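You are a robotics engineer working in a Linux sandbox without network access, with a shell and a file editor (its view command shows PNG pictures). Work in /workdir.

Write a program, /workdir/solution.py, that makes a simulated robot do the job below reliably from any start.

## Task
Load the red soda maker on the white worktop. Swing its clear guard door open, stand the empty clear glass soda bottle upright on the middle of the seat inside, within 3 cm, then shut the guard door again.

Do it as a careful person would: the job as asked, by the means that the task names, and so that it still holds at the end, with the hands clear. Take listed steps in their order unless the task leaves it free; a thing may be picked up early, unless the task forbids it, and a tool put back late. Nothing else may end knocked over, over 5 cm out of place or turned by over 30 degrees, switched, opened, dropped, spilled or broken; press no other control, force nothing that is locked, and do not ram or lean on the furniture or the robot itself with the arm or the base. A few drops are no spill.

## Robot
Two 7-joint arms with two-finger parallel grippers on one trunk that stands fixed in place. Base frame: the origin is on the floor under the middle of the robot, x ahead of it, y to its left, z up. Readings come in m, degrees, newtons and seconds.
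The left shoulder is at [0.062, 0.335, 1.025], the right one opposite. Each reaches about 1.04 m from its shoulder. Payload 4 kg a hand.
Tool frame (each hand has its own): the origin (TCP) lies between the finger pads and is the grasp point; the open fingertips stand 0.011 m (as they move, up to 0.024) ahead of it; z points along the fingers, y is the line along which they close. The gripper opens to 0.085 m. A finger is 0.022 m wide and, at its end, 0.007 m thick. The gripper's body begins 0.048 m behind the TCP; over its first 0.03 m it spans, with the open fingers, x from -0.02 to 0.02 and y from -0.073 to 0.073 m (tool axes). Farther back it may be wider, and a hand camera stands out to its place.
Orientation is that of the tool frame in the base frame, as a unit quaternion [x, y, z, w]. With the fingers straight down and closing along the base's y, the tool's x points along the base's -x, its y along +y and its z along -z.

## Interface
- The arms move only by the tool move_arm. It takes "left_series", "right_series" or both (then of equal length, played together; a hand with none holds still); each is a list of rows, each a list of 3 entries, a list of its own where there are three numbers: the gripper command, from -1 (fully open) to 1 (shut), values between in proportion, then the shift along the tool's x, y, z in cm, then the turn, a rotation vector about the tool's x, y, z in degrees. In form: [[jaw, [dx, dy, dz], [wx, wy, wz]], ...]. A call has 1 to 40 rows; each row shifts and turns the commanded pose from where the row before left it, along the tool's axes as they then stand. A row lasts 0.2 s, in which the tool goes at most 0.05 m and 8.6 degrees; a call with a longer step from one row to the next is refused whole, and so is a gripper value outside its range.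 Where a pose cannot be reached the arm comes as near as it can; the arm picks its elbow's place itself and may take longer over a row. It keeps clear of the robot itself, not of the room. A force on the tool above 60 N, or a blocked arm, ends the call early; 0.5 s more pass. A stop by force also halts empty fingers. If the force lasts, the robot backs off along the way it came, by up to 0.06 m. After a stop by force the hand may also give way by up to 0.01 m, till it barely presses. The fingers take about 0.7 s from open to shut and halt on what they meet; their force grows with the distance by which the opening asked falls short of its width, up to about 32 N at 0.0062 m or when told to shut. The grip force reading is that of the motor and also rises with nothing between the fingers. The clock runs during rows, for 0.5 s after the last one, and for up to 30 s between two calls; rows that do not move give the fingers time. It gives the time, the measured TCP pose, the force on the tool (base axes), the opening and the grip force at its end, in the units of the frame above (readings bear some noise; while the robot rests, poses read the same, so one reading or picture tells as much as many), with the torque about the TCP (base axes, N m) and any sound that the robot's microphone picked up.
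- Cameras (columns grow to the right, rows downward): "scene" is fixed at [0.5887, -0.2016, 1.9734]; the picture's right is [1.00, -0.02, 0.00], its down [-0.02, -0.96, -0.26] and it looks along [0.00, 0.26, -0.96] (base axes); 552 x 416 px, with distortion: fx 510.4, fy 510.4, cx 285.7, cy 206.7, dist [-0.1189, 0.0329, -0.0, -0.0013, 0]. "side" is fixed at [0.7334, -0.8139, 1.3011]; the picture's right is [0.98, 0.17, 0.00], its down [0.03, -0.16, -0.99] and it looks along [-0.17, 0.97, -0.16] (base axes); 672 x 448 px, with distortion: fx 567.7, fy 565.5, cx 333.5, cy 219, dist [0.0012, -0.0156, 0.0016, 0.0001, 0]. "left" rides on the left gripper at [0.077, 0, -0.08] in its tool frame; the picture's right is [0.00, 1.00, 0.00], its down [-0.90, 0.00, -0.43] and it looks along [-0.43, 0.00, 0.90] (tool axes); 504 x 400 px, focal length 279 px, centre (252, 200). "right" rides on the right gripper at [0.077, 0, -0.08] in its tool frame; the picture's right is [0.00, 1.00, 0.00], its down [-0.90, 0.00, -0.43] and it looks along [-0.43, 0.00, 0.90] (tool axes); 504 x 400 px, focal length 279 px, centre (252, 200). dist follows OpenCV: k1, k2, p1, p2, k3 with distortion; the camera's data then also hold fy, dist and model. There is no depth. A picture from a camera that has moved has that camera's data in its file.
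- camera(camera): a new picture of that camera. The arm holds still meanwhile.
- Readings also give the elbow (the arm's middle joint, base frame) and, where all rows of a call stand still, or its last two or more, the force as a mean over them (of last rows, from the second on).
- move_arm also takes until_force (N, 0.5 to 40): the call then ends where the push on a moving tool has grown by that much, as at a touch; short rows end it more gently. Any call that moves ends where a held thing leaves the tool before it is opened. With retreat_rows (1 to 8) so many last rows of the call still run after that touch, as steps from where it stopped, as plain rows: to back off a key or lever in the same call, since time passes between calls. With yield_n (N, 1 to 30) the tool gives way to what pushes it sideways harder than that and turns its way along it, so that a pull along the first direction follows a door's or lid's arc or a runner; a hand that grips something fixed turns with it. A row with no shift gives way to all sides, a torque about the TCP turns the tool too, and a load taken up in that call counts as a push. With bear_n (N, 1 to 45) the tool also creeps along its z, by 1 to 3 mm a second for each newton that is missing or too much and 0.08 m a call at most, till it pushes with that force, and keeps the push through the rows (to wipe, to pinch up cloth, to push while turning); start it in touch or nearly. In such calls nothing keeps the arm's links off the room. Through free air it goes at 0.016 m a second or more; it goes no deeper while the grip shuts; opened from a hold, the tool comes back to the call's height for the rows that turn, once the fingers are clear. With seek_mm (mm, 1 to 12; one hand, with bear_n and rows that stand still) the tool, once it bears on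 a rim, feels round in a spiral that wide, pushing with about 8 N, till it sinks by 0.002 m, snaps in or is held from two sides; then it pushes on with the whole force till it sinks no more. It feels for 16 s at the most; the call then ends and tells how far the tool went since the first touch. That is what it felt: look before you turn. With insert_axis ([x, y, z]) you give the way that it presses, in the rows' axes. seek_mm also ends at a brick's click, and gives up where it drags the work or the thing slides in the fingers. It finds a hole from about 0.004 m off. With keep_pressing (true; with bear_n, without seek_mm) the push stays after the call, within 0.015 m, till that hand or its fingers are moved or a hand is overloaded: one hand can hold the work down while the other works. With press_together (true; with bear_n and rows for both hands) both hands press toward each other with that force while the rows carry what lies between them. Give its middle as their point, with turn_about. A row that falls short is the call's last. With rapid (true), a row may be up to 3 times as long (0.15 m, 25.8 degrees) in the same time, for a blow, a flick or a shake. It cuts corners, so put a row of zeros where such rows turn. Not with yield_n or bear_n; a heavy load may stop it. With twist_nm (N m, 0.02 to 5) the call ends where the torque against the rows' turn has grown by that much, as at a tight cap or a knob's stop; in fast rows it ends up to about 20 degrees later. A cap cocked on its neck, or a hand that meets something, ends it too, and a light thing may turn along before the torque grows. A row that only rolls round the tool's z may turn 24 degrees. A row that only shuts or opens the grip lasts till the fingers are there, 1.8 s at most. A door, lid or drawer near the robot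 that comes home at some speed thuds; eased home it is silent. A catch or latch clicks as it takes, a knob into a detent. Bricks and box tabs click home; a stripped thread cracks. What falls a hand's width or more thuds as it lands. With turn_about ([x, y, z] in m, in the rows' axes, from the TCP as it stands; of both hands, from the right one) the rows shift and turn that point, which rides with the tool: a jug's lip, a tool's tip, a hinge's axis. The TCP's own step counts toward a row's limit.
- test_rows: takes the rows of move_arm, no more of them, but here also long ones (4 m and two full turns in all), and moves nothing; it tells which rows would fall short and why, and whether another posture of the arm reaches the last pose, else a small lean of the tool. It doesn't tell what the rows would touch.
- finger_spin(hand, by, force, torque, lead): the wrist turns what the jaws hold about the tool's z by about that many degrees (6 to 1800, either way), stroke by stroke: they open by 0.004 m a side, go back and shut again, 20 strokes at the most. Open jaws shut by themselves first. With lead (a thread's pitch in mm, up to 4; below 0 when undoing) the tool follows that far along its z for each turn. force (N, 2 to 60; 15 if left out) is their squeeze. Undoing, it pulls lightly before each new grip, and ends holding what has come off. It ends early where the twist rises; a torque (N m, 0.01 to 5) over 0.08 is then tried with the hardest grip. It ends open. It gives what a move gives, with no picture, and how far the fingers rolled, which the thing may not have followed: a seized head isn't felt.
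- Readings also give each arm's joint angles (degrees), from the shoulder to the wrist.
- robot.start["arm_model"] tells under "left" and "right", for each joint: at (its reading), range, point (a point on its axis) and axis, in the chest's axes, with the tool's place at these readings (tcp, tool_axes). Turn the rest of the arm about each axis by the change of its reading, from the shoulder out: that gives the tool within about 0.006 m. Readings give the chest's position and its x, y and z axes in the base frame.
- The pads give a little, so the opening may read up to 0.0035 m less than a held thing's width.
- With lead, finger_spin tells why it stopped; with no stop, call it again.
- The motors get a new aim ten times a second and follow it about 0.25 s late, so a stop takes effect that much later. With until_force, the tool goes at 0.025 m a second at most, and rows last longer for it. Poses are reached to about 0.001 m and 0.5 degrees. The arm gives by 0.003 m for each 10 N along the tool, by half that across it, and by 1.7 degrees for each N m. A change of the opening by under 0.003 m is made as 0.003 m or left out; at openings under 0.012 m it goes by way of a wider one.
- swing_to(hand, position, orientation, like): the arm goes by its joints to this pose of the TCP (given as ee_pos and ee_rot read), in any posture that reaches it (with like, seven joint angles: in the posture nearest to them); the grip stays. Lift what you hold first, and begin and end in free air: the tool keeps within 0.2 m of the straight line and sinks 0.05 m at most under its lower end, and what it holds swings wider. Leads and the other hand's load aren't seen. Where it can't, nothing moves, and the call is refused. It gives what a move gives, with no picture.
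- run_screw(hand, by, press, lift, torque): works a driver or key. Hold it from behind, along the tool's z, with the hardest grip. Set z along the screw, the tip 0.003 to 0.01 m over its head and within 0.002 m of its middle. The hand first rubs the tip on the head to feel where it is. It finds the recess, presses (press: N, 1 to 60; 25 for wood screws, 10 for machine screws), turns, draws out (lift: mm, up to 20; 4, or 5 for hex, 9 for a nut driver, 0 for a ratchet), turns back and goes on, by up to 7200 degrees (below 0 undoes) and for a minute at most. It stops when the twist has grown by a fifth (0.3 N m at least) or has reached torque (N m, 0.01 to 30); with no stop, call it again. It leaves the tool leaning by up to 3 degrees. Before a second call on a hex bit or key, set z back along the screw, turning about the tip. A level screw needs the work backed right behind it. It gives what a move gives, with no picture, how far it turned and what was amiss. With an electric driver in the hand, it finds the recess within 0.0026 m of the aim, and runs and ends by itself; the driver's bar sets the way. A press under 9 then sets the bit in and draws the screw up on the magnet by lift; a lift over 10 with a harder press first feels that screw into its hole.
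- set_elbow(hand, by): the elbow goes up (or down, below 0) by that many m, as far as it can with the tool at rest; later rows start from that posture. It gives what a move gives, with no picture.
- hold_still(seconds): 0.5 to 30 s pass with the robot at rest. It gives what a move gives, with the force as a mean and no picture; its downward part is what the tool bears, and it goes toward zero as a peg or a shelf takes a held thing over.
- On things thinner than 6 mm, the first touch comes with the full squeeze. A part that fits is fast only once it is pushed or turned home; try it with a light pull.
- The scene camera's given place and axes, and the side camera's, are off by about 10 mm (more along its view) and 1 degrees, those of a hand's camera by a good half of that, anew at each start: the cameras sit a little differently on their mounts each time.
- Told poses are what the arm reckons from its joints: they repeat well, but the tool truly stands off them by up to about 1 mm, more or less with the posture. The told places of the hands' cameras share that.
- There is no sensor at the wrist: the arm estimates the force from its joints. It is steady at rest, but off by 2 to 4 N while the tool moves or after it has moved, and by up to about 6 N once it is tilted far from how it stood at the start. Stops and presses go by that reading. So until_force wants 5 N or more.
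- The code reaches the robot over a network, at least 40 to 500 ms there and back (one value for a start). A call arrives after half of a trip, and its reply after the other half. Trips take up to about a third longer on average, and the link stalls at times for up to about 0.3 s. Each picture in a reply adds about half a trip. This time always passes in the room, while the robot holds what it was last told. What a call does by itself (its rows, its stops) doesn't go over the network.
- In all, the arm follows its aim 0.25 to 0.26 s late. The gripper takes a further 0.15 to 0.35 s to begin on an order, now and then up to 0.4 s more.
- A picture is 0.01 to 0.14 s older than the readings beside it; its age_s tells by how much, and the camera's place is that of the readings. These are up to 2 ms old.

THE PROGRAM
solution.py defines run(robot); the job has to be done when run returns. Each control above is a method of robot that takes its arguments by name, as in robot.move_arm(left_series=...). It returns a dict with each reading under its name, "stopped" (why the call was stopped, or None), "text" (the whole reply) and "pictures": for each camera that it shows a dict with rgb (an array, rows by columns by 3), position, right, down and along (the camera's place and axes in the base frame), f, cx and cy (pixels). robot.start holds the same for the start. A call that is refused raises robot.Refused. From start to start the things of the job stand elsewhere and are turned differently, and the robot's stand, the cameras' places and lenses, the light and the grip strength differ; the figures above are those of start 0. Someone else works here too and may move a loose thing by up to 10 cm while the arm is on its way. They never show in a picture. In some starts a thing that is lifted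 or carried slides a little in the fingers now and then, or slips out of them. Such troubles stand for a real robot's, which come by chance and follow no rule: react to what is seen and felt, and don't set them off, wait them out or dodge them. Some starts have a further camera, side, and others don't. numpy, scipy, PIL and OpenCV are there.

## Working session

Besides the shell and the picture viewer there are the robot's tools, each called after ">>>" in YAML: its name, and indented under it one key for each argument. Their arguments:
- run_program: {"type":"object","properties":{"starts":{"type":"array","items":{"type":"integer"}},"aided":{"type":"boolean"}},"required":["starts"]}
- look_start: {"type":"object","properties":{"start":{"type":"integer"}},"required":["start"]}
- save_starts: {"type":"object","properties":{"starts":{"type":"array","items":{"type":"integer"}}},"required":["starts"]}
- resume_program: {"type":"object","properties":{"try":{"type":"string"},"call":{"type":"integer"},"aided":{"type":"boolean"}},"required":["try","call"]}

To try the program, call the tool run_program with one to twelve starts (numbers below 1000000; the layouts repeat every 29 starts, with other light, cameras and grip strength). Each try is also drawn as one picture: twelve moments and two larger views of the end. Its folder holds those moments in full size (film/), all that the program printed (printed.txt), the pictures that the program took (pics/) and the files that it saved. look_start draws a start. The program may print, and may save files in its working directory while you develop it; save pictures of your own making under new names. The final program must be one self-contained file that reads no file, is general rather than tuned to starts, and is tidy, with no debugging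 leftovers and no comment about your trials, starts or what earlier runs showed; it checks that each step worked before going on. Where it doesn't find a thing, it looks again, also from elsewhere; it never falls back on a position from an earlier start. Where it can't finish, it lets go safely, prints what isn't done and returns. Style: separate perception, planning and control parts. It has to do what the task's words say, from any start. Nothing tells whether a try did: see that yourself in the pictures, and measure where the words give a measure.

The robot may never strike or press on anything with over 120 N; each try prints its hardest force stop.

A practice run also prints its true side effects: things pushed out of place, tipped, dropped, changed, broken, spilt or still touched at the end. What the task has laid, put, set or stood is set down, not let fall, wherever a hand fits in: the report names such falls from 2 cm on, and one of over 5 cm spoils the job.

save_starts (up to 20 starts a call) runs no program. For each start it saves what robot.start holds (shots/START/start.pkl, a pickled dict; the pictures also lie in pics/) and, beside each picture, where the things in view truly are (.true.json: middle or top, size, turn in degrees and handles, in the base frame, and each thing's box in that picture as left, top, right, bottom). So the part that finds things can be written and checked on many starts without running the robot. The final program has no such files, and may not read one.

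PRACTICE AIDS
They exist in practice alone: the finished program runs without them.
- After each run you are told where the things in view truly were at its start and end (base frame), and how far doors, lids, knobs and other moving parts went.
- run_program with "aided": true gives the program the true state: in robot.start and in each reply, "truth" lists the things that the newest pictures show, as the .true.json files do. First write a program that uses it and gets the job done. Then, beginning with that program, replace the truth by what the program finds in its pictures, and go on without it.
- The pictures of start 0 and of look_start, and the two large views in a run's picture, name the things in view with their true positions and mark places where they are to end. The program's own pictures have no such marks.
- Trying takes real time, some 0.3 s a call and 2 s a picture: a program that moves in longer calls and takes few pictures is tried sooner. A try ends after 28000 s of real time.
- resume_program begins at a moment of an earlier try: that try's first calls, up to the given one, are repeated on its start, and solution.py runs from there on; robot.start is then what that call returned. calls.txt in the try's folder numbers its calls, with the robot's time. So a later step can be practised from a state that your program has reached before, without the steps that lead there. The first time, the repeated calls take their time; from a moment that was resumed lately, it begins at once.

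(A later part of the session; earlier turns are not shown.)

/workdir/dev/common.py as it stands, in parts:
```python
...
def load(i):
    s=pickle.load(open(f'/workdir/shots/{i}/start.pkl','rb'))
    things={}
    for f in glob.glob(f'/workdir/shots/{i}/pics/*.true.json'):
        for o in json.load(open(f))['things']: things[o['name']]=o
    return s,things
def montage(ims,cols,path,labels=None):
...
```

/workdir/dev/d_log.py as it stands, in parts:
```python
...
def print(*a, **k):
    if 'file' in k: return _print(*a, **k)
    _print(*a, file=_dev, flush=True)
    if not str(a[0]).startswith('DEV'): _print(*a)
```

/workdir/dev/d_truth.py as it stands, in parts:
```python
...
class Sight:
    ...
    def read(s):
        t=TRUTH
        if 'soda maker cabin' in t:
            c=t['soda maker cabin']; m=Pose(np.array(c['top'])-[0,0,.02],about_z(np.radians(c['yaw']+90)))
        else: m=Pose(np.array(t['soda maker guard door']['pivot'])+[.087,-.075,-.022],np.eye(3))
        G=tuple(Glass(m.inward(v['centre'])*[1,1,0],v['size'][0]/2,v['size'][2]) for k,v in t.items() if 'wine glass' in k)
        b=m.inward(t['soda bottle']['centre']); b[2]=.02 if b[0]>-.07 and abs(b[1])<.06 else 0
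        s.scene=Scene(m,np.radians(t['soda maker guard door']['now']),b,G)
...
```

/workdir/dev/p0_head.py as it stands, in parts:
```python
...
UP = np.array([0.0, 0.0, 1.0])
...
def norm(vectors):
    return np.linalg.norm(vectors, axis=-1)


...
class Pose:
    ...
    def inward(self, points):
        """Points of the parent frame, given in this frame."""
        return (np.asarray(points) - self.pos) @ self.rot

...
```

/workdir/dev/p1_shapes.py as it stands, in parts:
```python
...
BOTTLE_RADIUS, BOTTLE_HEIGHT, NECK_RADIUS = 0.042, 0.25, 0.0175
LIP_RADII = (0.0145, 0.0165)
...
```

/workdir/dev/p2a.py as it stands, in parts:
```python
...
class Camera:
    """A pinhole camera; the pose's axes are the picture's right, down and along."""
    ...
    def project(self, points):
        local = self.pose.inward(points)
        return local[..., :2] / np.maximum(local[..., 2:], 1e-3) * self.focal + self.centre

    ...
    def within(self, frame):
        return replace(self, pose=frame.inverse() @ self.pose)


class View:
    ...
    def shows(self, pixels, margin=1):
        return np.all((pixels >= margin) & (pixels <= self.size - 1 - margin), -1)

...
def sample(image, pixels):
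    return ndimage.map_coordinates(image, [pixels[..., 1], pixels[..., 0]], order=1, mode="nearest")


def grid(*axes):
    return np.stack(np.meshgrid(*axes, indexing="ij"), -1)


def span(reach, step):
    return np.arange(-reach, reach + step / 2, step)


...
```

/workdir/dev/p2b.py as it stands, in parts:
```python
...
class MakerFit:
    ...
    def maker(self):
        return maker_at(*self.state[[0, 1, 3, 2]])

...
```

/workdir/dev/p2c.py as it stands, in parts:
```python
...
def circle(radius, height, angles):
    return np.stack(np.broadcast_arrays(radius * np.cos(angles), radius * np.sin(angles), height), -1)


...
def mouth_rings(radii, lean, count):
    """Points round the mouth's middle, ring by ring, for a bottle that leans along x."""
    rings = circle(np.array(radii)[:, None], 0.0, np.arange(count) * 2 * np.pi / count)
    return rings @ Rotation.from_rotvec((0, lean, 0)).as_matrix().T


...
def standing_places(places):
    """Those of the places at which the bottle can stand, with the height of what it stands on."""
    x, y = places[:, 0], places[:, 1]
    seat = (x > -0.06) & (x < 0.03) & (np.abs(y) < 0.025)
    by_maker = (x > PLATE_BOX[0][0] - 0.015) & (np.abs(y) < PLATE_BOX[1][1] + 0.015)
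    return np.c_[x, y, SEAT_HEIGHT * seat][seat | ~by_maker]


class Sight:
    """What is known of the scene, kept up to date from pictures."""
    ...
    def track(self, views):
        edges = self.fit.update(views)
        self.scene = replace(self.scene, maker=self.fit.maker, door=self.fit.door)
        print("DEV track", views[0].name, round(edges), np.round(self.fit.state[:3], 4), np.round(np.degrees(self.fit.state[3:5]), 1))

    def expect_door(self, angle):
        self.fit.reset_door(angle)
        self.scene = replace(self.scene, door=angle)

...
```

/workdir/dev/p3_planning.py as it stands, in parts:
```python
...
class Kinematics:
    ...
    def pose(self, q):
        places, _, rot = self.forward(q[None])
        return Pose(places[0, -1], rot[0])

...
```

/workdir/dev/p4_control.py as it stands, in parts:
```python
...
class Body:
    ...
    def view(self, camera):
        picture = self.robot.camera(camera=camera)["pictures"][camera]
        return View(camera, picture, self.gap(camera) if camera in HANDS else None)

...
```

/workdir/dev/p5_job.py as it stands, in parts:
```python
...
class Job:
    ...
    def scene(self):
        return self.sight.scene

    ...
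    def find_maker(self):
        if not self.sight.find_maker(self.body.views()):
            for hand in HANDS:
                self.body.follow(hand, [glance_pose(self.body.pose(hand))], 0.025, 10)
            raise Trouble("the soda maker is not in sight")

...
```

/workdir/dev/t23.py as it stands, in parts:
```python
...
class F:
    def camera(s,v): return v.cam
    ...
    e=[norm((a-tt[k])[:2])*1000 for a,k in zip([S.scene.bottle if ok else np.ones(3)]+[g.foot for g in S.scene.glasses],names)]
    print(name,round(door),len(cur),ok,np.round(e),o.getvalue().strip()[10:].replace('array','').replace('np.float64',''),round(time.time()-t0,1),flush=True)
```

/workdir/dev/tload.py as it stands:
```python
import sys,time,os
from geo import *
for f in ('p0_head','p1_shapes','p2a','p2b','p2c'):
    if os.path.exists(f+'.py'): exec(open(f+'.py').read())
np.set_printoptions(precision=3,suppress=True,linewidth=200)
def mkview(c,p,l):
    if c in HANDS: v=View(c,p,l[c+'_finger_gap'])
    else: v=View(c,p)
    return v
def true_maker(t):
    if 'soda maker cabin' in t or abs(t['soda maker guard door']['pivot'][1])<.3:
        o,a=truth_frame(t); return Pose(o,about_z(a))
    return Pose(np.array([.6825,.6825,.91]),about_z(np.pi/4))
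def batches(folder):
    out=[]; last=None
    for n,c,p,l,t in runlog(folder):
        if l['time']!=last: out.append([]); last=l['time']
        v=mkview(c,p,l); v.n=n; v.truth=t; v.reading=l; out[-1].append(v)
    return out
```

```bash
cd /workdir/runs; for s in 117 118; do echo == $s; grep -v -E 'DEV track|Stay' 018_start$s/dev.txt | sed 's/array//g; s/np.float64//g' | cut -c1-150; done
```

```text
== 117
DEV INJECT maker
Looking again: the soda maker is not in sight.
DEV maker 61 [ 81. 108. 284. 253. 165.] [ 0.9644 -0.0579  0.9105 -0.0095  0.0016] [([-3., -5., -7.]), ([1., 9., 0.])]
DEV maker 93 [228. 482. 516. 266. 166.] [ 0.967  -0.0483  0.9106  0.0011  0.002 ] [([-3., -5., -7.]), ([1., 9., 0.])]
DEV bottle [-0.253 -0.072  0.   ] 5.8 2.0 [(([-0.289,  0.084]), (7.3)), (([-0.289,  0.216]), (6.9))]
DEV plan left DoorMove [ 34.  28.  23.  69. -60.  34.  57.] 4.67 [-40, -35, 25]
DEV mouth 1.12 [-0.2515 -0.0705  0.25  ]
DEV mouth 0.27 [-0.2512 -0.0706  0.25  ]
DEV mouth 0.12 [-0.2512 -0.0706  0.25  ]
DEV bottle [-0.25  -0.072  0.   ] 5.9 1.7 [(([-0.289,  0.084]), (6.9)), (([-0.289,  0.216]), (7.9))]
DEV INJECT moved
DEV plan right BottleMove [  1.  -4. -30. 120. -67. -33.  55.] 4.89 [0, 10]
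DEV mouth 0.37 [-0.2515 -0.073   0.25  ]
Looking again: the bottle stands elsewhere.
DEV bottle [-0.253 -0.072  0.   ] 5.7 1.8 [(([-0.289,  0.084]), (7.7)), (([-0.289,  0.216]), (6.8))]
DEV plan right BottleMove [ 14.   6. -30. 112. -74. -46.  62.] 5.1 [0, 10]
DEV mouth 0.78 [-0.2515 -0.072   0.25  ]
DEV mouth 1.01 [-0.2517 -0.0725  0.25  ]
DEV mouth 1.03 [-0.2512 -0.0725  0.25  ]
DEV hold 0.67 [13.2 -0.5  8.4] 0.0
DEV hold 0.86 [13.2 -0.5  8.6] 1.3
DEV hold 0.7 [13.2  0.1  8.1] 0.3
DEV hold 0.71 [13.2  0.1  8.1] 0.3
DEV INJECT doorway
DEV mouth 0.29 [-0.1542 -0.0007  0.25  ]
Looking again: the bottle has slipped.
DEV bottle [-0.223  0.057  0.   ] 2.2 1.9 [(([-0.289,  0.084]), (7.6)), (([-0.289,  0.216]), (7.2))]
DEV bottle [-0.226  0.051  0.   ] 2.1 2.1 [(([-0.289,  0.084]), (8.3)), (([-0.289,  0.216]), (9.1))]
DEV bottle [-0.211  0.246  0.   ] 2.5 2.4 [(([-0.289,  0.084]), (10.0)), (([-0.289,  0.216]), (9.3))]
DEV bottle [-0.151  0.003  0.   ] 3.3 2.8 [(([-0.289,  0.084]), (11.2)), (([-0.289,  0.216]), (10.1))]
DEV plan right BottleMove [ -2.  18. -37. 100. -51. -26.  56.] 5.35 [15, 10]
DEV mouth 0.88 [-0.1547 -0.0001  0.25  ]
DEV mouth 0.95 [-0.1553 -0.0004  0.25  ]
DEV mouth 1.0 [-0.155  -0.0004  0.25  ]
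DEV hold 0.74 [13.4 -0.   8.6] 0.0
DEV hold 0.8 [13.4 -0.5  8.9] 1.5
DEV hold 0.79 [13.4 -0.1  8.8] 1.0
DEV hold 0.74 [13.4 -0.1  8.7] 1.4
DEV hold 0.67 [13.4 -0.4  8.8] 1.1
DEV INJECT inside
DEV mouth 0.49 [-0.0289 -0.0019  0.27  ]
Looking again: the bottle has slipped.
DEV plan right BottleMove [ 15.  27. -34.  85. -73. -50.  75.] 7.69 [0, 10]
DEV mouth 0.64 [-0.0284 -0.0023  0.27  ]
DEV mouth 0.9 [-0.0279 -0.0025  0.27  ]
DEV hold 0.6 [14.  -0.5  8.2] 0.0
DEV hold 0.56 [14.  -0.3  8.2] 1.9
DEV hold 0.56 [14.  -0.3  8.1] 1.4
DEV mouth 0.58 [-0.0142 -0.003   0.27  ]
DEV INJECT unseen
DEV bottle [-0.208  0.228  0.   ] 1.8 1.8 [(([-0.289,  0.084]), (6.9)), (([-0.289,  0.216]), (6.7))]
DEV bottle [-0.415  0.318  0.   ] 2.2 2.1 [(([-0.289,  0.084]), (8.4)), (([-0.289,  0.216]), (9.0))]
DEV bottle [-0.055 -0.189  0.   ] 2.3 2.3 [(([-0.289,  0.084]), (10.7)), (([-0.289,  0.216]), (9.4))]
DEV bottle [-0.205  0.249  0.   ] 2.4 2.3 [(([-0.289,  0.084]), (11.0)), (([-0.289,  0.216]), (10.9))]
DEV plan right BottleMove [ 16.  27. -32.  85. -73. -49.  75.] 7.7 [0, 10]
DEV mouth 0.41 [-0.0145 -0.004   0.27  ]
DEV mouth 0.99 [-0.0141 -0.0039  0.27  ]
DEV hold 0.58 [14.2 -0.5  7.1] 0.0
DEV hold 0.59 [14.2 -0.9  7.2] 0.6
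DEV hold 0.63 [14.2 -0.9  7.3] -0.0
DEV mouth 0.49 [-0.013   0.0009  0.27  ]
DEV plan left DoorMove [ 10.  12.  11.  77. -43.  50.  53.] 4.62 [-37, -30, 35]
DEV cpu 62
== 118
DEV INJECT maker
Looking again: the soda maker is not in sight.
DEV maker 65 [136. 253. 319. 179. 112.] [ 0.911   0.0005  0.9106 -0.0005 -0.    ] [([-4.,  0., -3.]), ([-6.,  4.,  0.])]
DEV maker 94 [212. 454. 440. 294. 206.] [ 0.9166 -0.0011  0.911  -0.0016  0.0027] [([-4.,  0., -3.]), ([-6.,  4.,  0.])]
DEV bottle [-0.265 -0.081  0.   ] 6.8 2.0 [(([-0.229,  0.219]), (5.9)), (([-0.229,  0.351]), (4.6))]
DEV plan left DoorMove [22. 21. -8. 66.  1. 39.  2.] 3.9 [-30, -35, 35]
DEV mouth 0.41 [-0.265 -0.081  0.25 ]
DEV mouth 0.14 [-0.2305 -0.1515  0.25  ]
DEV mouth 0.12 [-0.265 -0.081  0.25 ]
DEV bottle [-0.265 -0.081  0.   ] 6.7 2.0 [(([-0.232,  0.219]), (5.1)), (([-0.232,  0.351]), (4.0))]
DEV INJECT moved
DEV plan right BottleMove [ 12.  -8. -34. 123. -82. -45.  62.] 5.05 [0, 10]
DEV mouth 0.8 [-0.265  -0.0835  0.25  ]
Looking again: the bottle stands elsewhere.
DEV bottle [-0.265 -0.081  0.   ] 6.7 2.1 [(([-0.232,  0.219]), (5.1)), (([-0.232,  0.351]), (4.0))]
DEV plan right BottleMove [ 12.   6. -47. 113. -81. -60.  65.] 5.14 [0, 10]
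DEV mouth 0.8 [-0.265  -0.0825  0.25  ]
DEV mouth 0.98 [-0.2655 -0.0828  0.25  ]
DEV mouth 1.06 [-0.2655 -0.0827  0.25  ]
DEV hold 0.87 [12.7 -0.7  9.6] 0.0
DEV hold 0.89 [12.7 -0.4  9.5] 2.0
DEV hold 0.84 [12.7  0.4  9.5] 2.3
DEV hold 0.79 [12.7  0.4  9.5] 1.8
DEV INJECT doorway
DEV mouth 0.47 [-0.1554 -0.0016  0.25  ]
Looking again: the bottle has slipped.
DEV bottle [-0.154  0.     0.   ] 2.2 1.9 [(([-0.232,  0.219]), (5.2)), (([-0.232,  0.351]), (4.4))]
DEV bottle [-0.235  0.045  0.   ] 2.2 2.1 [(([-0.232,  0.219]), (6.2)), (([-0.232,  0.351]), (5.7))]
DEV bottle [-0.055 -0.186  0.   ] 2.5 2.4 [(([-0.229,  0.222]), (5.5)), (([-0.229,  0.351]), (6.0))]
DEV bottle [-0.154  0.     0.   ] 3.3 2.5 [(([-0.229,  0.222]), (6.9)), (([-0.229,  0.351]), (7.4))]
DEV plan right BottleMove [ 15.  14. -27. 103. -60. -32.  58.] 5.15 [15, 10]
DEV mouth 0.93 [-0.1555 -0.0015  0.25  ]
DEV mouth 0.86 [-0.155  -0.0016  0.25  ]
DEV mouth 0.95 [-0.1553 -0.0016  0.25  ]
DEV hold 0.75 [13.1  0.1  9.7] 0.0
DEV hold 0.86 [13.1  0.   9.7] 2.1
DEV hold 0.72 [13.1  0.1  8. ] 2.3
DEV hold 0.73 [13.1  0.2  8.2] 2.8
DEV hold 0.66 [13.1  0.2  8.2] 2.7
DEV INJECT inside
DEV mouth 0.45 [-0.0278 -0.0016  0.27  ]
Looking again: the bottle has slipped.
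DEV plan left BottleMove [ 32.  25. -21.  86. -79. -53.  74.] 7.79 [0, 10]
DEV mouth 0.84 [-0.0288 -0.0012  0.27  ]
DEV mouth 0.64 [-0.0284 -0.001   0.27  ]
DEV hold 0.66 [15.3  0.1  9.6] 0.0
DEV hold 0.72 [15.3  0.1  9.5] 2.5
DEV hold 0.6 [15.3 -0.6  9.8] 2.5
DEV mouth 0.54 [-0.0144 -0.0034  0.27  ]
DEV INJECT unseen
DEV bottle [-0.22   0.357  0.   ] 4.1 2.0 [(([-0.232,  0.219]), (5.0)), (([-0.079, -0.165]), (2.4))]
DEV plan left BottleMove [ 25.  21. -19.  92. -92. -86.  68.] 1.74 [45, 10]
DEV mouth 0.17 [-0.247  0.318  0.25 ]
Looking again: the bottle is not where it was.
DEV bottle [-0.076 -0.201  0.   ] 1.8 0 [(([-0.232,  0.219]), (5.5)), (([-0.232,  0.351]), (4.0))]
DEV bottle [-0.229  0.063  0.   ] 2.2 2.0 [(([-0.232,  0.219]), (6.2)), (([-0.232,  0.351]), (5.1))]
DEV bottle [-0.208  0.162  0.   ] 2.2 0 [(([-0.232,  0.222]), (7.0)), (([-0.232,  0.351]), (5.5))]
DEV bottle [-0.208  0.162  0.   ] 2.3 2.3 [(([-0.232,  0.219]), (8.0)), (([-0.232,  0.351]), (6.5))]
DEV plan right BottleMove [ 27.  25. -27.  86. -77. -55.  74.] 7.72 [0, 10]
DEV mouth 0.43 [-0.0115 -0.004   0.27  ]
Looking again: the bottle stands elsewhere.
DEV plan left DoorMove [  8.   4.  13.  87. -45.  51.  57.] 3.5 [-35, 0, 35]
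DEV cpu 73
```

View /workdir/runs/018_start120/film.png

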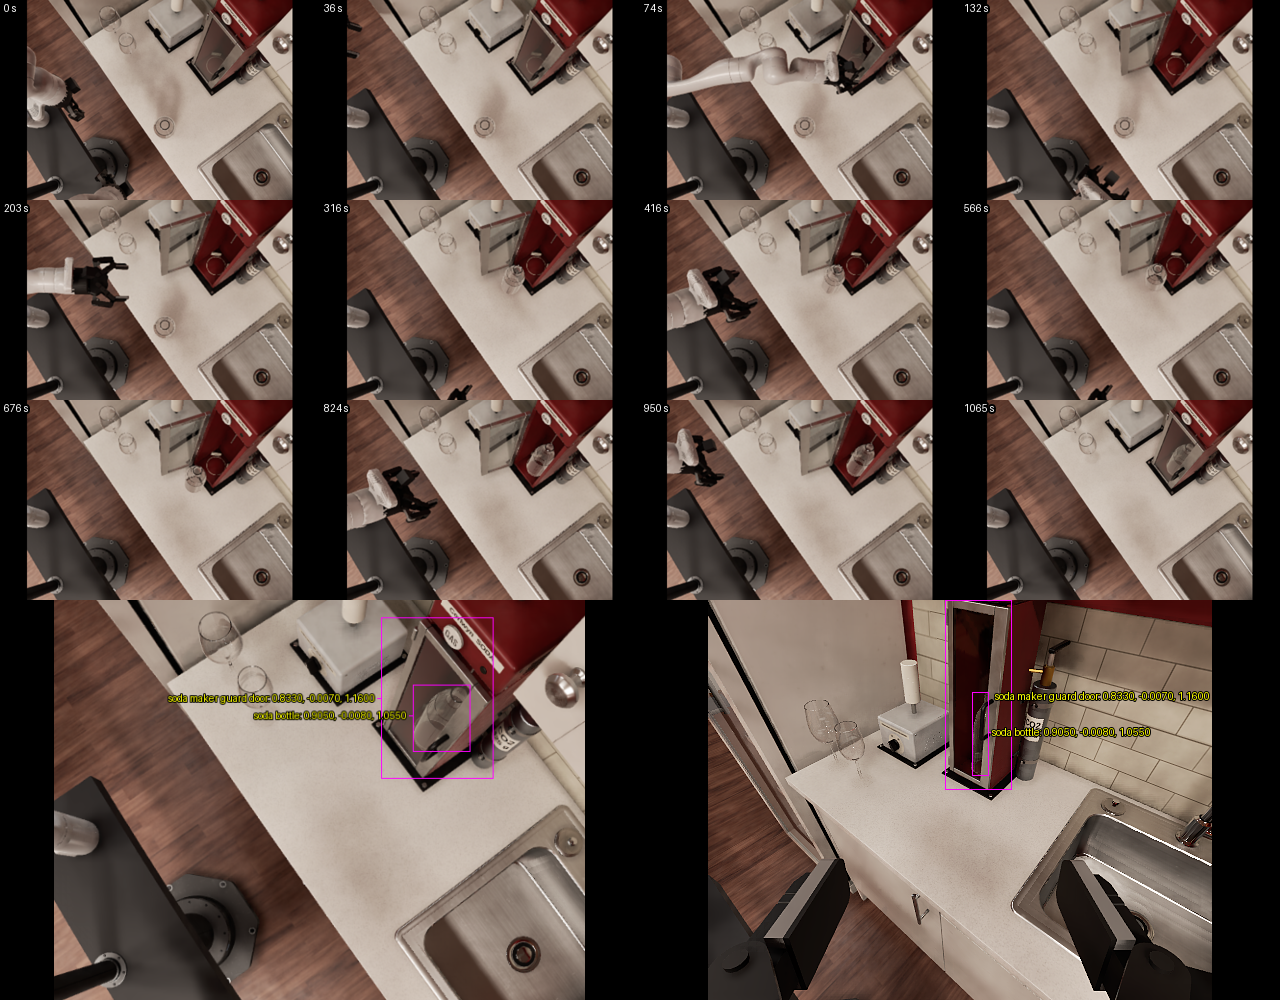

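```bash
cd /workdir/runs; grep -v -E 'DEV track|Stay' 018_start120/dev.txt | sed 's/array//g; s/np.float64//g' | cut -c1-100 | grep -v 'DEV bottle' | sed -n 8,80p; grep -n -E 'held thing|thud|slid' 018_start120/moves.txt | cut -c1-330
cd ../dev; cat > t24.py <<'EOF'
exec(open('tload.py').read())
ims=[]
for f in ('018_start117','018_start118','018_start120','017_start102'):
    B=batches('/workdir/runs/'+f); k=0
    for a,b in zip(B,B[1:]):
        v=b[0]
        if len(b)==1 and v.tool is not None and .039<v.gap<.046 and a[-1].gap and a[-1].gap<.039 and k<2:
            ims.append(cv2.resize((255*(v.rgb[60:330,90:420]/255)**.7).astype(np.uint8),None,fx=1.3,fy=1.3)); k+=1
while len(ims)%3: ims.append(ims[0]*0)
cv2.imwrite('/workdir/view/a.png',np.vstack([np.hstack(ims[i:i+3]) for i in range(0,len(ims),3)])[...,::-1])
EOF
python t24.py
```

```text
DEV mouth 0.12 [-0.364 -0.099  0.25 ]
DEV INJECT moved
DEV plan left BottleMove [ 24.   8. -52. 112. -73. -49.  63.] 5.3 [-30, 10]
DEV mouth 0.74 [-0.3655 -0.0985  0.25  ]
Looking again: the bottle stands elsewhere.
DEV plan left BottleMove [ 28.  -3. -29. 119. -62. -30.  52.] 5.06 [-30, 10]
DEV mouth 1.09 [-0.3655 -0.0975  0.25  ]
DEV mouth 1.12 [-0.3647 -0.0971  0.25  ]
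DEV mouth 1.12 [-0.3646 -0.0971  0.25  ]
DEV hold 0.97 [12.   0.   9.6] 0.0
DEV hold 0.97 [12.   0.1  9.8] 1.5
DEV hold 0.8 [12. -0. 10.] 3.3
DEV hold 0.66 [12.  -0.1  9.7] 2.0
DEV INJECT doorway
DEV mouth 0.27 [-0.1529 -0.0036  0.25  ]
Looking again: the bottle has slipped.
DEV plan right BottleMove [ 18.  13. -22. 103. -59. -30.  56.] 5.12 [15, 10]
DEV mouth 0.65 [-0.1525 -0.0045  0.25  ]
DEV mouth 0.71 [-0.1522 -0.0048  0.25  ]
DEV mouth 0.98 [-0.1519 -0.0044  0.25  ]
DEV hold 0.82 [14.8 -0.2  8.2] 0.0
DEV mouth 0.78 [-0.1488 -0.0029  0.25  ]
Looking again: the right arm was stopped (stopped in row 5 (right hand): the held thing left the too
DEV plan right BottleMove [ 16.  14. -25. 102. -59. -31.  57.] 5.13 [15, 10]
DEV mouth 0.73 [-0.151  -0.0045  0.25  ]
DEV mouth 0.71 [-0.151  -0.0042  0.25  ]
DEV mouth 0.97 [-0.1511 -0.0039  0.25  ]
DEV hold 0.85 [14.5 -0.2  8.8] 0.0
DEV hold 0.86 [14.5 -0.2  8.7] 0.5
DEV hold 0.86 [14.5 -0.3  8.7] 0.6
DEV hold 0.74 [14.5 -0.2  8.7] 0.2
DEV mouth 0.44 [-0.1478 -0.003   0.25  ]
Looking again: the right arm was stopped (stopped in row 11 (right hand): the held thing left the to
DEV plan right BottleMove [ 21.  13. -18. 102. -58. -28.  55.] 5.15 [15, 10]
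DEV mouth 0.55 [-0.1495 -0.0026  0.25  ]
DEV mouth 0.56 [-0.1481 -0.0026  0.25  ]
DEV mouth 0.75 [-0.1496 -0.0021  0.25  ]
DEV hold 0.56 [13.3  0.6  7.7] -0.0
DEV hold 0.73 [13.3  0.5  7.4] -4.8
DEV hold 0.71 [13.3  0.5  7.2] -5.7
DEV hold 0.59 [13.3  0.5  6.8] -7.2
DEV mouth 0.28 [-0.1539 -0.0069  0.25  ]
Looking again: the bottle has slid in the fingers.
DEV plan right BottleMove [ 12.  14. -29. 103. -59. -31.  57.] 5.13 [15, 10]
DEV mouth 0.51 [-0.1543 -0.0074  0.25  ]
DEV mouth 0.82 [-0.1542 -0.0077  0.25  ]
DEV mouth 0.57 [-0.153  -0.0076  0.25  ]
DEV hold 0.53 [14.4  0.2  8.7] -0.0
DEV hold 0.85 [14.4  0.2  9. ] -4.4
DEV hold 0.87 [14.4  0.1  9.5] -2.9
DEV hold 0.72 [14.4  0.2  9.6] -1.8
DEV hold 0.76 [14.4  0.1  9.5] -2.7
DEV INJECT inside
DEV mouth 0.27 [-0.0119 -0.0077  0.27  ]
Looking again: the bottle has slipped.
DEV plan right BottleMove [ 32.  24. -19.  86. -80. -52.  74.] 7.68 [0, 10]
DEV mouth 0.3 [-0.0115 -0.007   0.27  ]
DEV INJECT unseen
Looking again: the bottle is not where it was.
DEV plan right BottleMove [ 32.  24. -20.  86. -79. -52.  74.] 7.67 [0, 10]
DEV mouth 0.29 [-0.01  -0.007  0.27 ]
Looking again: the bottle stands elsewhere.
DEV plan left DoorMove [  9.   5.  15.  86. -45.  52.  58.] 3.6 [-35, 0, 35]
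DEV cpu 125
122:# 190 move_ r t357 [0.7497, -0.0089, 1.1879] [18, 29, -20, 92, -46, -32, 48]  F [0.5, 0.3, 1.8] gap 0.024 stopped in row 5 (right hand): the held thing left the tool; the commanded pose is now the measured one [([0.77, -0.009, 1.037], 3)]
168:# 259 move_ r t488 [0.7867, -0.0034, 1.1936] [27, 37, -20, 77, -70, -47, 69]  F [0.7, -0.9, 1.4] gap 0.0 stopped in row 11 (right hand): the held thing left the tool; the commanded pose is now the measured one [([0.777, -0.006, 1.04], 2)]
```

View /workdir/view/a.png

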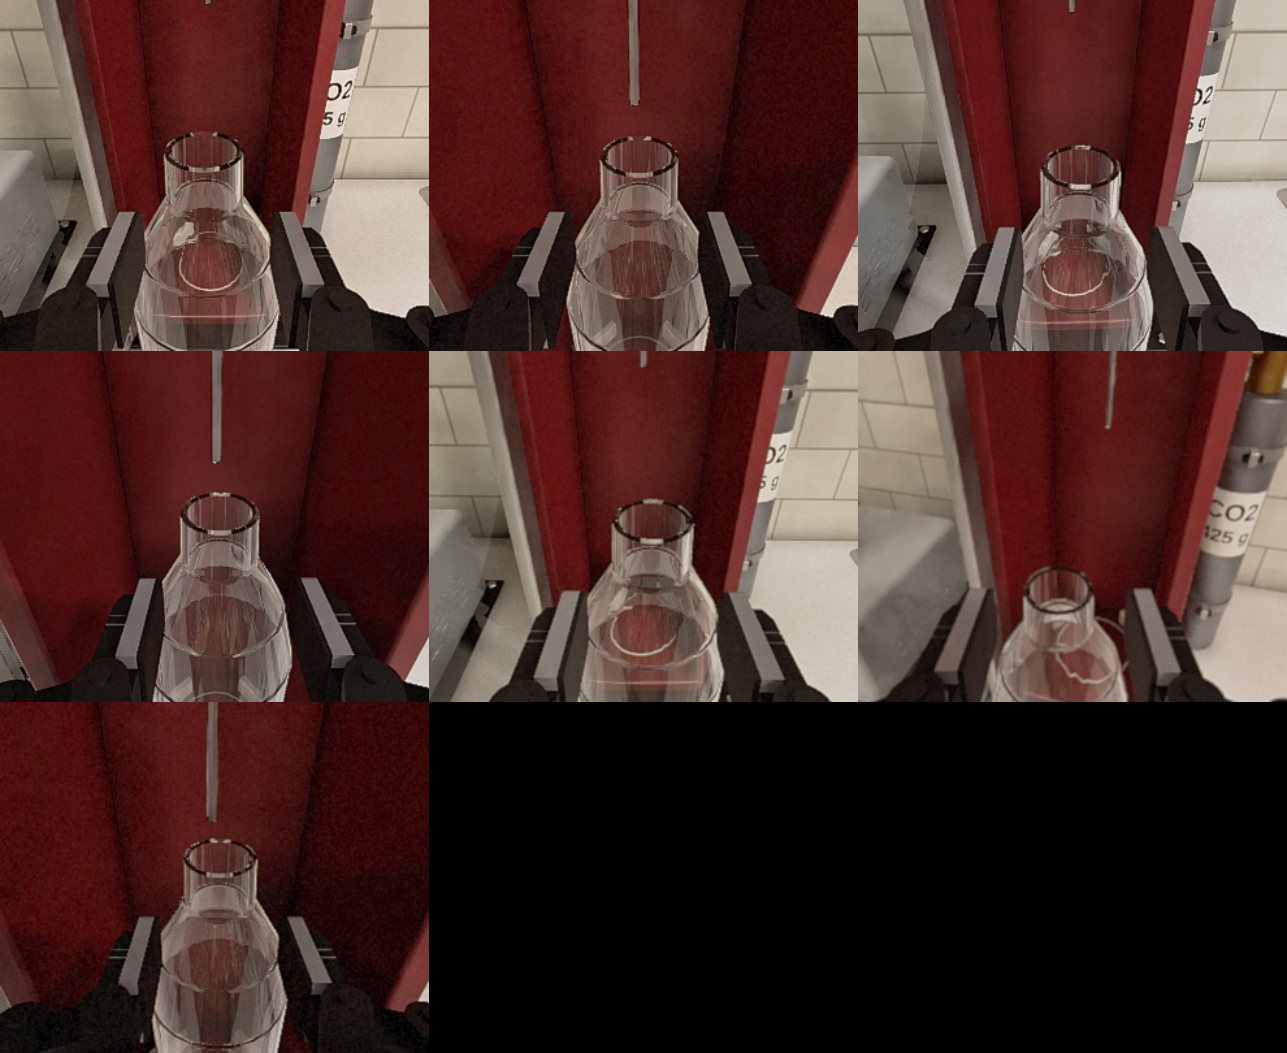

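```bash
cd /workdir/dev; cat mkholds.py t20.py; sed -n 196,232p ../runs/018_start120/moves.txt | cut -c1-200 | sed 's/\[[-0-9]*, [-0-9]*, [-0-9]*, [-0-9]*, [-0-9]*, [-0-9]*, [-0-9]*\]//'
```

```text
exec(open('tload.py').read())
import io,contextlib,pickle
out=[]
for f in [g for g in sorted(glob.glob('/workdir/runs/0[01][0-489]_*')) if os.path.exists(g+'/log.pkl')][int(sys.argv[1])::2]:
    B=batches(f); S=Sight()
    try:
      with contextlib.redirect_stdout(io.StringIO()):
        S.find_maker(B[0]); S.find_maker(B[1]); seq=None
        for b in B[2:]:
            V=[v for v in b if v.tool is not None and v.tool.pos[2]<1.38]
            if not V: continue
            v=V[0]; bt=v.truth['soda bottle']
            if .028<v.gap<.039 and v.reading[v.name+'_gripper_force']>5:
                if seq is None: seq=[]; out.append((f[14:],seq))
                seq.append((v.n,v.name,v.gap,v.reading[v.name+'_ee_pos'][2]-bt['centre'][2],bt['tilt'],S.fit.state[S.fit.slots[v.name]].copy(),np.array(bt['centre'])))
            else:
                seq=None; d=v.truth['soda maker guard door']['now']
                if abs(np.degrees(S.scene.door)-d)>20: S.expect_door(np.radians(d))
                S.track([v])
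    except Exception as e: print(f,e)
    print(f[14:],*[(S.fit.state[S.fit.slots[h]]*[1e3,1e3,1e3,57,57,57]).round(1) for h in HANDS],flush=True)
pickle.dump(out,open(f'holds{sys.argv[1]}.pkl','wb'))
exec(open('tload.py').read())
import pickle,io,contextlib
H=pickle.load(open('holds0.pkl','rb'))+pickle.load(open('holds1.pkl','rb'))
class F:
    def camera(s,v): return v.told.remounted(s.m)
ims=[];lab=[];cache_={}
for f,seq in H:
    if f not in cache_: cache_={f:{(v.n,v.name):v for b in batches('/workdir/runs/'+f) for v in b}}
    S=Sight(); S.fit=F(); ref=None; line=f[4:]
    for n,name,gap,sl,tilt,m,c in seq:
        v=cache_[f][n,name]; S.fit.m=m
        if tilt>25: break
        with contextlib.redirect_stdout(io.StringIO()) as o: S.scene=Scene(Pose(np.array([0,0,.91]),np.eye(3)),0,c*[1,1,0]+[0,0,.02*(c[2]>1.045)]); h=S.mouth_in_hand(v,ref)
        if h is None: line+=' none'; bad=True
        elif ref is None: ref=h; s0=sl; line+=f' [{(h[:3]*1000).round(1)} {np.degrees(h[3]):.1f}]'; bad=False
        else:
            line+=f' ({o.getvalue().split()[2]}){(ref[2]-h[2])*1000:.0f}/{(sl-s0)*1000:.0f},x{(h[0]-ref[0])*1000:.0f},t{np.degrees(h[3]-ref[3]):.0f}/{tilt}'; bad=abs(ref[2]-h[2]-sl+s0)>.003
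        if bad:
            im=cv2.resize((255*(v.rgb[130:330,152:352]/255)**.7).astype(np.uint8),None,fx=2,fy=2,interpolation=cv2.INTER_CUBIC)
            if h is not None:
                a=-v.tool.rot[:,1]; cam=S.fit.camera(v).within(Pose(v.tool.pos,about_z(np.arctan2(-a[0],a[1]))))
                for p in cam.project(h[:3]+mouth_rings(LIP_RADII,h[3],40)).reshape(-1,2): cv2.circle(im,tuple(((p-(152,130))*2+.5).round().astype(int).tolist()),1,(0,255,0),-1)
            ims.append(im); lab.append(f'{f[9:]} {n}')
    print(line)
montage(ims[:20],5,'../view/a.png',lab[:20])
# 298 swing r t566 [0.4202, -0.2662, 1.3397]  0.8 F [0.8, 0.7, 0.8] gap 0.0848  [([0.778, -0.002, 1.038], 6)]
# 299 swing r t568 [0.4661, -0.2002, 1.3796]  1.4 F [0.2, 0.4, 0.7] gap 0.0848  [([0.778, -0.002, 1.038], 6)]
# 302 swing r t574 [0.42, -0.2662, 1.3386]  0.3 F [1.0, 0.2, 1.9] gap 0.0848  [([0.778, -0.002, 1.038], 6)]
# 303 swing r t576 [0.3744, -0.307, 1.3438]  1.2 F [1.1, 0.5, 0.4] gap 0.0848  [([0.778, -0.002, 1.038], 6)]
# 304 swing r t579 [0.3293, -0.3609, 1.4016]  1.2 F [0.5, 0.9, 1.0] gap 0.0848  [([0.778, -0.002, 1.038], 6)]
# 305 swing l t581 [0.3944, 0.3323, 1.3444]  0.3 F [0.3, 2.4, 2.1] gap 0.0848  [([0.778, -0.002, 1.038], 6)]
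# 306 swing l t584 [0.4661, 0.2995, 1.3799]  1.9 F [0.5, 2.2, -0.1] gap 0.0848  [([0.778, -0.002, 1.038], 6)]
# 309 swing l t592 [0.3938, 0.3324, 1.3447]  0.8 F [1.8, 1.9, 0.1] gap 0.0848  [([0.778, -0.002, 1.038], 6)]
# 310 swing l t595 [0.3306, 0.3593, 1.399]  1.9 F [2.2, 2.6, -0.1] gap 0.0848  [([0.778, -0.002, 1.038], 6)]
# 311 swing r t598 [0.5292, -0.2697, 1.3833]  1.5 F [-0.2, 0.3, 0.8] gap 0.0848  [([0.778, -0.002, 1.038], 6)]
# 312 swing r t600 [0.6414, -0.1451, 1.3254]  2.0 F [0.8, 0.8, 1.7] gap 0.0848  [([0.778, -0.002, 1.038], 6)]
# 313 swing r t603 [0.6595, -0.0321, 1.2485]  1.7 F [0.9, 1.7, 1.0] gap 0.0848  [([0.778, -0.002, 1.038], 6)]
# 315 move_ r t604 [0.6596, -0.0325, 1.2489]   F [0.8, 1.4, 1.3] gap 0.0848  [([0.778, -0.002, 1.038], 6)]
# 317 move_ r t607 [0.7281, -0.013, 1.2003]   F [-0.9, 0.8, 1.0] gap 0.0848  [([0.778, -0.002, 1.038], 6)]
# 319 move_ r t610 [0.7536, -0.0054, 1.1527]   F [0.4, 0.3, 2.9] gap 0.0848  [([0.778, -0.002, 1.038], 6)]
# 321 move_ r t613 [0.7532, -0.0055, 1.1528]   F [0.1, 0.3, 2.9] gap 0.0356  [([0.778, -0.002, 1.038], 6)]
# 323 move_ r t614 [0.7523, -0.0067, 1.1859]   F [-0.7, -0.1, -5.8] gap 0.0356  [([0.778, -0.003, 1.071], 6)]
# 325 move_ r t617 [0.7492, -0.0056, 1.1904]   F [-0.1, 0.3, -3.7] gap 0.0356  [([0.775, -0.005, 1.076], 6)]
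# 327 move_ r t618 [0.7448, -0.0029, 1.1869]   F [0.1, 1.0, -4.5] gap 0.0356  [([0.77, -0.005, 1.072], 6)]
# 329 move_ r t622 [0.7451, -0.0029, 1.1527]   F [-0.9, 0.6, 2.1] gap 0.0356  [([0.77, -0.005, 1.038], 6)]
# 330 move_ r t624 [0.7453, -0.0028, 1.1526]   F [-0.3, 1.0, 3.1] gap 0.0432  [([0.771, -0.007, 1.038], 5)]
# 331 move_ r t627 [0.6959, -0.0029, 1.1583]   F [1.9, 0.2, 1.3] gap 0.0432  [([0.772, -0.007, 1.038], 5)]
# 333 move_ r t629 [0.6569, -0.002, 1.2189]   F [0.4, 0.1, 1.6] gap 0.0432  [([0.772, -0.007, 1.038], 5)]
# 334 move_ r t631 [0.6571, -0.0019, 1.2181]   F [-0.1, 0.5, 1.7] gap 0.0853  [([0.772, -0.007, 1.038], 5)]
# 335 swing r t634 [0.6935, -0.0747, 1.3229]  2.5 F [1.4, 0.7, 1.6] gap 0.0853  [([0.772, -0.007, 1.038], 5)]
# 336 swing r t636 [0.6476, -0.1816, 1.3962]  3.8 F [0.7, 0.5, 1.2] gap 0.0853  [([0.772, -0.007, 1.038], 5)]
# 337 swing r t639 [0.5216, -0.2892, 1.4203]  0.4 F [1.6, -1.4, 0.8] gap 0.0853  [([0.772, -0.007, 1.038], 5)]
# 338 swing r t641 [0.3293, -0.3607, 1.4013]  1.4 F [0.9, 0.7, 2.8] gap 0.0853  [([0.772, -0.007, 1.038], 5)]
# 343 swing l t645 [0.3745, 0.3142, 1.3423]  0.3 F [1.2, 3.5, 1.2] gap 0.0848  [([0.772, -0.007, 1.038], 5)]
# 344 swing l t648 [0.4192, 0.2795, 1.3372]  1.0 F [2.5, 2.6, -0.6] gap 0.0848  [([0.772, -0.007, 1.038], 5)]
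# 345 swing l t650 [0.467, 0.2203, 1.3793]  3.4 F [0.9, 1.8, 0.6] gap 0.0848  [([0.772, -0.007, 1.038], 5)]
# 348 swing l t653 [0.4194, 0.2793, 1.3359]  1.1 F [0.8, 2.6, 0.0] gap 0.0848  [([0.772, -0.007, 1.038], 5)]
# 349 swing l t655 [0.3737, 0.3146, 1.3412]  0.5 F [2.9, 3.4, -0.8] gap 0.0848  [([0.772, -0.007, 1.038], 5)]
# 350 swing l t657 [0.3308, 0.3595, 1.3992]  1.7 F [2.0, 3.6, -0.3] gap 0.0848  [([0.772, -0.007, 1.038], 5)]
# 351 swing r t660 [0.3788, -0.2813, 1.3263]  0.7 F [-0.5, -0.6, 1.0] gap 0.0853  [([0.772, -0.007, 1.038], 5)]
# 352 swing r t663 [0.4283, -0.2102, 1.3265]  1.3 F [1.0, -0.4, -0.5] gap 0.0853  [([0.772, -0.007, 1.038], 5)]
# 353 swing r t666 [0.4661, -0.1003, 1.379]  0.5 F [0.4, 0.1, 0.2] gap 0.0853  [([0.772, -0.007, 1.038], 5)]
```

```bash
cd /workdir/dev; cat > mkspot.py <<'EOF'
exec(open('tload.py').read())
import io,contextlib
out=[]
for f in [g for g in sorted(glob.glob('/workdir/runs/01[678]_*')+glob.glob('/workdir/runs/009_*'))][int(sys.argv[1])::2]:
    B=batches(f); S=Sight()
    with contextlib.redirect_stdout(io.StringIO()):
        S.find_maker(B[0]); S.find_maker([b for b in B[1:] if len(b)>2 and all(v.tool is None or v.tool.pos[2]>1.38 for v in b)][0])
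        for b in B[2:]:
            if len(b)!=1 or b[0].tool is None: continue
            v=b[0]; bt=v.truth['soda bottle']; d=v.truth['soda maker guard door']['now']
            if abs(np.degrees(S.scene.door)-d)>20: S.expect_door(np.radians(d))
            S.track([v]); cam=S.fit.camera(v).within(S.scene.maker)
            if v.tool.pos[2]>1.33 or bt['tilt']>8: continue
            held=.028<v.gap<.039 and v.reading[v.name+'_gripper_force']>5
            mouth=S.scene.maker.inward(bt['centre'])+.125*UP
            out.append(dict(run=f[14:],n=v.n,held=held,gap=v.gap,rgb=v.rgb.astype(np.uint8),cam=(cam.pose.pos,cam.pose.rot,cam.focal,cam.centre),mouth=mouth,tilt=bt['tilt']))
pickle.dump(out,open(f'spot{sys.argv[1]}.pkl','wb')); print(len(out))
EOF
(python mkspot.py 0 & python mkspot.py 1; wait)
```

```text
232
285
```

```bash
cd /workdir/dev; cat > t25.py <<'EOF'
exec(open('tload.py').read())
class V(View):
    def __init__(s,rgb):
        s.rgb=rgb.astype(np.float32); s.size=np.array(rgb.shape[1::-1]); s.red,s.green=(cv2.GaussianBlur(s.rgb[...,i],(0,0),.7) for i in (0,1))
def prof(view,camera,centres,minpix):
    rings=mouth_rings(np.mean(LIP_RADII)+span(0.003,0.003),0.,32)
    pixels=camera.project(centres[:,None,None]+rings); mid=pixels[:,1]
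    if minpix:
        t=np.roll(mid,1,1)-np.roll(mid,-1,1); n=t[...,::-1]*(1,-1)/(norm(t)[...,None]+1e-9)
        w=np.maximum(np.abs(np.sum((pixels[:,2]-mid)*n,-1)),minpix)[...,None]
        pixels=np.stack([mid-w*n,mid,mid+w*n],1)
    return sample(view.red,pixels).swapaxes(0,1),view.shows(mid)
def variants(view,cam,c):
    out=[]
    for mp in (0,2.,3.):
        (i,b,o),sh=prof(view,cam,c,mp); lo,hi=np.minimum(i,o),np.maximum(i,o)
        dark=np.tanh(10*(lo-b)/(lo+b+20)); glint=np.tanh(10*(b-hi)/(hi+b+20))
        for s in (dark,np.where(glint>.5,0,dark),np.maximum(dark,np.minimum(2*glint-1,.5)),np.maximum(dark,-.4)):
            out.append(np.mean(s*sh,-1))
    return out
D=pickle.load(open(f'spot{sys.argv[1]}.pkl','rb')); R=[]
for d in D:
    if d['held']: continue
    v=V(d['rgb']); cam=Camera(Pose(*d['cam'][:2]),*d['cam'][2:]); m=d['mouth']
    c=standing_places(m*(1,1,0)+grid(span(.12,.0015),span(.12,.0015),[0.]).reshape(-1,3))+BOTTLE_HEIGHT*UP
    c=c[(np.abs(norm(c-cam.pose.pos)-.2)<.13)&v.shows(cam.project(c),-20)]
    if not len(c): continue
    dist=norm((c-m)[:,:2]); vis=v.shows(cam.project(m),20) and abs(norm(m-cam.pose.pos)-.2)<.12
    kind='in' if m[0]>-.06 else 'door' if m[0]>-.18 and abs(m[1])<.03 else 'out'
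    if not vis or not (dist<.008).any(): kind='none'
    S=variants(v,cam,c)
    R.append((d['run'],d['n'],kind,d['gap'],[(s[dist<.008].max() if kind!='none' else np.nan,s[dist>.02].max()) for s in S]))
pickle.dump(R,open(f'/tmp/r{sys.argv[1]}.pkl','wb'))
EOF
(python t25.py 0 & python t25.py 1; wait); cat > t26.py <<'EOF'
import pickle,numpy as np
np.set_printoptions(precision=2,suppress=True,linewidth=200)
R=pickle.load(open('/tmp/r0.pkl','rb'))+pickle.load(open('/tmp/r1.pkl','rb'))
for k in ('in','door','out'):
    A=np.array([r[4] for r in R if r[2]==k]); print(k,len(A)); print(' min ',A[...,0].min(0)); print(' p10 ',np.percentile(A[...,0],10,0)); print(' med ',np.median(A[...,0],0)); print(' fmax',A[...,1].max(0))
A=np.array([r[4] for r in R]); print('false max',A[...,1].max(0)); print('false p95',np.percentile(A[...,1],95,0))
for r in sorted([r for r in R if r[2]!='none'],key=lambda r:r[4][6][0])[:10]: print(r[:4],np.array(r[4])[:,0])
EOF
python t26.py
```

```text
in 53
 min  [-0.05  0.06  0.13  0.05 -0.01  0.18  0.19  0.13  0.01  0.16  0.17  0.11]
 p10  [0.11 0.19 0.24 0.23 0.18 0.3  0.32 0.28 0.16 0.26 0.3  0.27]
 med  [0.42 0.56 0.58 0.54 0.45 0.58 0.62 0.56 0.45 0.58 0.63 0.56]
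 fmax [0.18 0.21 0.22 0.21 0.17 0.18 0.2  0.2  0.17 0.18 0.2  0.2 ]
door 26
 min  [-0.24 -0.14 -0.07 -0.07 -0.24 -0.13 -0.06 -0.06 -0.24 -0.13 -0.06 -0.06]
 p10  [-0.17 -0.1  -0.   -0.04 -0.14 -0.07  0.01 -0.02 -0.13 -0.07  0.01 -0.02]
 med  [0.4  0.49 0.54 0.51 0.43 0.51 0.56 0.53 0.43 0.51 0.56 0.54]
 fmax [0.28 0.28 0.31 0.28 0.27 0.27 0.28 0.28 0.27 0.27 0.28 0.28]
out 111
 min  [-0.07 -0.02 -0.    0.01 -0.04 -0.03 -0.01  0.03 -0.04 -0.03 -0.01  0.03]
 p10  [0.48 0.49 0.49 0.56 0.47 0.48 0.52 0.54 0.45 0.48 0.52 0.56]
 med  [0.82 0.83 0.83 0.86 0.82 0.82 0.82 0.85 0.82 0.82 0.83 0.85]
 fmax [0.49 0.49 0.49 0.49 0.48 0.48 0.48 0.48 0.51 0.51 0.51 0.51]
false max [0.49 0.49 0.49 0.49 0.48 0.48 0.48 0.48 0.51 0.51 0.51 0.51]
false p95 [0.28 0.28 0.34 0.32 0.28 0.28 0.32 0.33 0.28 0.28 0.33 0.33]
('018_start120', 318, 'door', 0.0848) [-0.2  -0.14 -0.07 -0.06 -0.18 -0.12 -0.06 -0.05 -0.18 -0.12 -0.06 -0.05]
('018_start120', 316, 'door', 0.0848) [-0.14 -0.09 -0.02  0.   -0.11 -0.07 -0.01  0.02 -0.12 -0.05  0.01  0.03]
('016_start41', 51, 'out', 0.0326) [ 0.02  0.02  0.02  0.14 -0.03 -0.03 -0.01  0.1  -0.03 -0.03 -0.01  0.1 ]
('009_start41', 14, 'out', 0.0851) [-0.07 -0.02 -0.    0.01 -0.04 -0.01 -0.    0.03 -0.04 -0.01 -0.    0.03]
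('018_start120', 386, 'door', 0.0853) [-0.11 -0.11 -0.02 -0.07 -0.08 -0.08  0.   -0.04 -0.09 -0.09 -0.   -0.04]
('018_start120', 262, 'door', 0.0435) [-0.24 -0.12  0.03 -0.04 -0.24 -0.13  0.02 -0.06 -0.24 -0.13  0.02 -0.06]
('018_start120', 388, 'door', 0.0853) [-0.    0.06  0.11  0.1  -0.08 -0.02  0.02  0.04 -0.08 -0.02  0.02  0.04]
('009_start46', 105, 'door', 0.0429) [-0.19 -0.1   0.02  0.09 -0.16 -0.07  0.02  0.08 -0.15 -0.06  0.02  0.09]
('018_start120', 320, 'door', 0.0848) [-0.12 -0.05  0.01 -0.04 -0.04 -0.02  0.04 -0.   -0.04 -0.02  0.04 -0.  ]
('018_start120', 332, 'door', 0.0432) [-0.07  0.01  0.12  0.04 -0.02  0.04  0.14  0.07 -0.03  0.11  0.21  0.12]
```

```bash
cd /workdir/dev; cat > t26.py <<'EOF'
exec(open('tload.py').read())
np.set_printoptions(precision=2)
D={(d['run'],d['n']):d for k in (0,1) for d in pickle.load(open(f'spot{k}.pkl','rb'))}
R=pickle.load(open('/tmp/r0.pkl','rb'))+pickle.load(open('/tmp/r1.pkl','rb'))
R=[r for r in R if D[r[:2]]['tilt']<1]; K=int(sys.argv[1])
low=sorted([r for r in R if r[2]!='none'],key=lambda r:r[4][K][0])[:10]; hi=sorted(R,key=lambda r:-r[4][K][1])[:10]
for r in low: print(r[:4],np.array(r[4])[:,0],D[r[:2]]['mouth'].round(3))
for r in hi: print(r[:4],np.array(r[4])[:,1])
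ims=[];lab=[]
for r in low+hi[:5]:
    d=D[r[:2]]; cam=Camera(Pose(*d['cam'][:2]),*d['cam'][2:]); im=(255*(d['rgb']/255)**.7).astype(np.uint8)
    cv2.circle(im,tuple(cam.project(d['mouth']).round().astype(int).tolist()),2,(0,255,0),-1); ims.append(cv2.resize(im,None,fx=.7,fy=.7,interpolation=cv2.INTER_AREA)); lab.append(f'{r[0][9:]} {r[1]}')
montage(ims,5,'../view/a.png',lab)
EOF
python t26.py 5
```

```text
('016_start41', 51, 'out', 0.0326) [ 0.02  0.02  0.02  0.14 -0.03 -0.03 -0.01  0.1  -0.03 -0.03 -0.01  0.1 ] [-0.3  -0.11  0.25]
('009_start41', 14, 'out', 0.0851) [-0.07 -0.02 -0.    0.01 -0.04 -0.01 -0.    0.03 -0.04 -0.01 -0.    0.03] [-0.3  -0.11  0.25]
('009_start46', 178, 'in', 0.0324) [0.11 0.13 0.15 0.23 0.16 0.18 0.2  0.27 0.12 0.16 0.17 0.25] [-0.02 -0.    0.27]
('009_start34', 100, 'in', 0.0324) [0.13 0.13 0.13 0.23 0.19 0.19 0.19 0.28 0.17 0.17 0.17 0.26] [-0.01 -0.    0.27]
('009_start48', 67, 'in', 0.0437) [-0.05  0.11  0.21  0.05 -0.01  0.2   0.32  0.13  0.01  0.17  0.29  0.11] [-0.01 -0.    0.27]
('009_start35', 111, 'in', 0.0319) [0.2  0.2  0.21 0.28 0.24 0.24 0.24 0.3  0.23 0.23 0.23 0.3 ] [-0.01 -0.    0.27]
('009_start35', 83, 'in', 0.0431) [0.   0.06 0.15 0.11 0.11 0.24 0.33 0.2  0.08 0.24 0.34 0.18] [-0.01 -0.    0.27]
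('018_start118', 38, 'out', 0.032) [0.32 0.32 0.32 0.39 0.28 0.28 0.28 0.35 0.28 0.28 0.28 0.35] [-0.26 -0.08  0.25]
('009_start51', 133, 'in', 0.0324) [0.28 0.28 0.29 0.34 0.29 0.3  0.33 0.36 0.26 0.26 0.28 0.36] [-0.01 -0.    0.27]
('009_start34', 72, 'in', 0.0432) [0.04 0.18 0.27 0.15 0.15 0.3  0.42 0.26 0.15 0.34 0.45 0.26] [-0.01 -0.    0.27]
('017_start104', 160, 'out', 0.0853) [0.49 0.49 0.49 0.49 0.48 0.48 0.48 0.48 0.51 0.51 0.51 0.51]
('018_start118', 100, 'out', 0.0851) [0.49 0.49 0.49 0.49 0.48 0.48 0.48 0.48 0.49 0.49 0.49 0.49]
('016_start0', 72, 'out', 0.085) [0.46 0.46 0.46 0.46 0.45 0.45 0.45 0.45 0.47 0.47 0.47 0.48]
('017_start109', 121, 'out', 0.0852) [0.46 0.46 0.46 0.46 0.44 0.44 0.44 0.44 0.45 0.45 0.45 0.46]
('018_start117', 99, 'out', 0.0852) [0.44 0.44 0.47 0.46 0.41 0.44 0.45 0.43 0.44 0.47 0.47 0.46]
('017_start115', 67, 'out', 0.0852) [0.46 0.46 0.46 0.46 0.43 0.43 0.43 0.43 0.46 0.46 0.46 0.46]
('009_start38', 53, 'out', 0.0851) [0.45 0.45 0.45 0.48 0.39 0.39 0.41 0.45 0.39 0.42 0.43 0.43]
('017_start102', 73, 'out', 0.0852) [0.37 0.37 0.37 0.38 0.36 0.36 0.36 0.37 0.37 0.37 0.41 0.39]
('018_start120', 81, 'out', 0.0853) [0.4  0.4  0.4  0.4  0.35 0.35 0.35 0.36 0.39 0.39 0.49 0.4 ]
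('009_start54', 53, 'out', 0.0851) [0.2  0.2  0.23 0.32 0.34 0.34 0.34 0.4  0.33 0.33 0.33 0.4 ]
```

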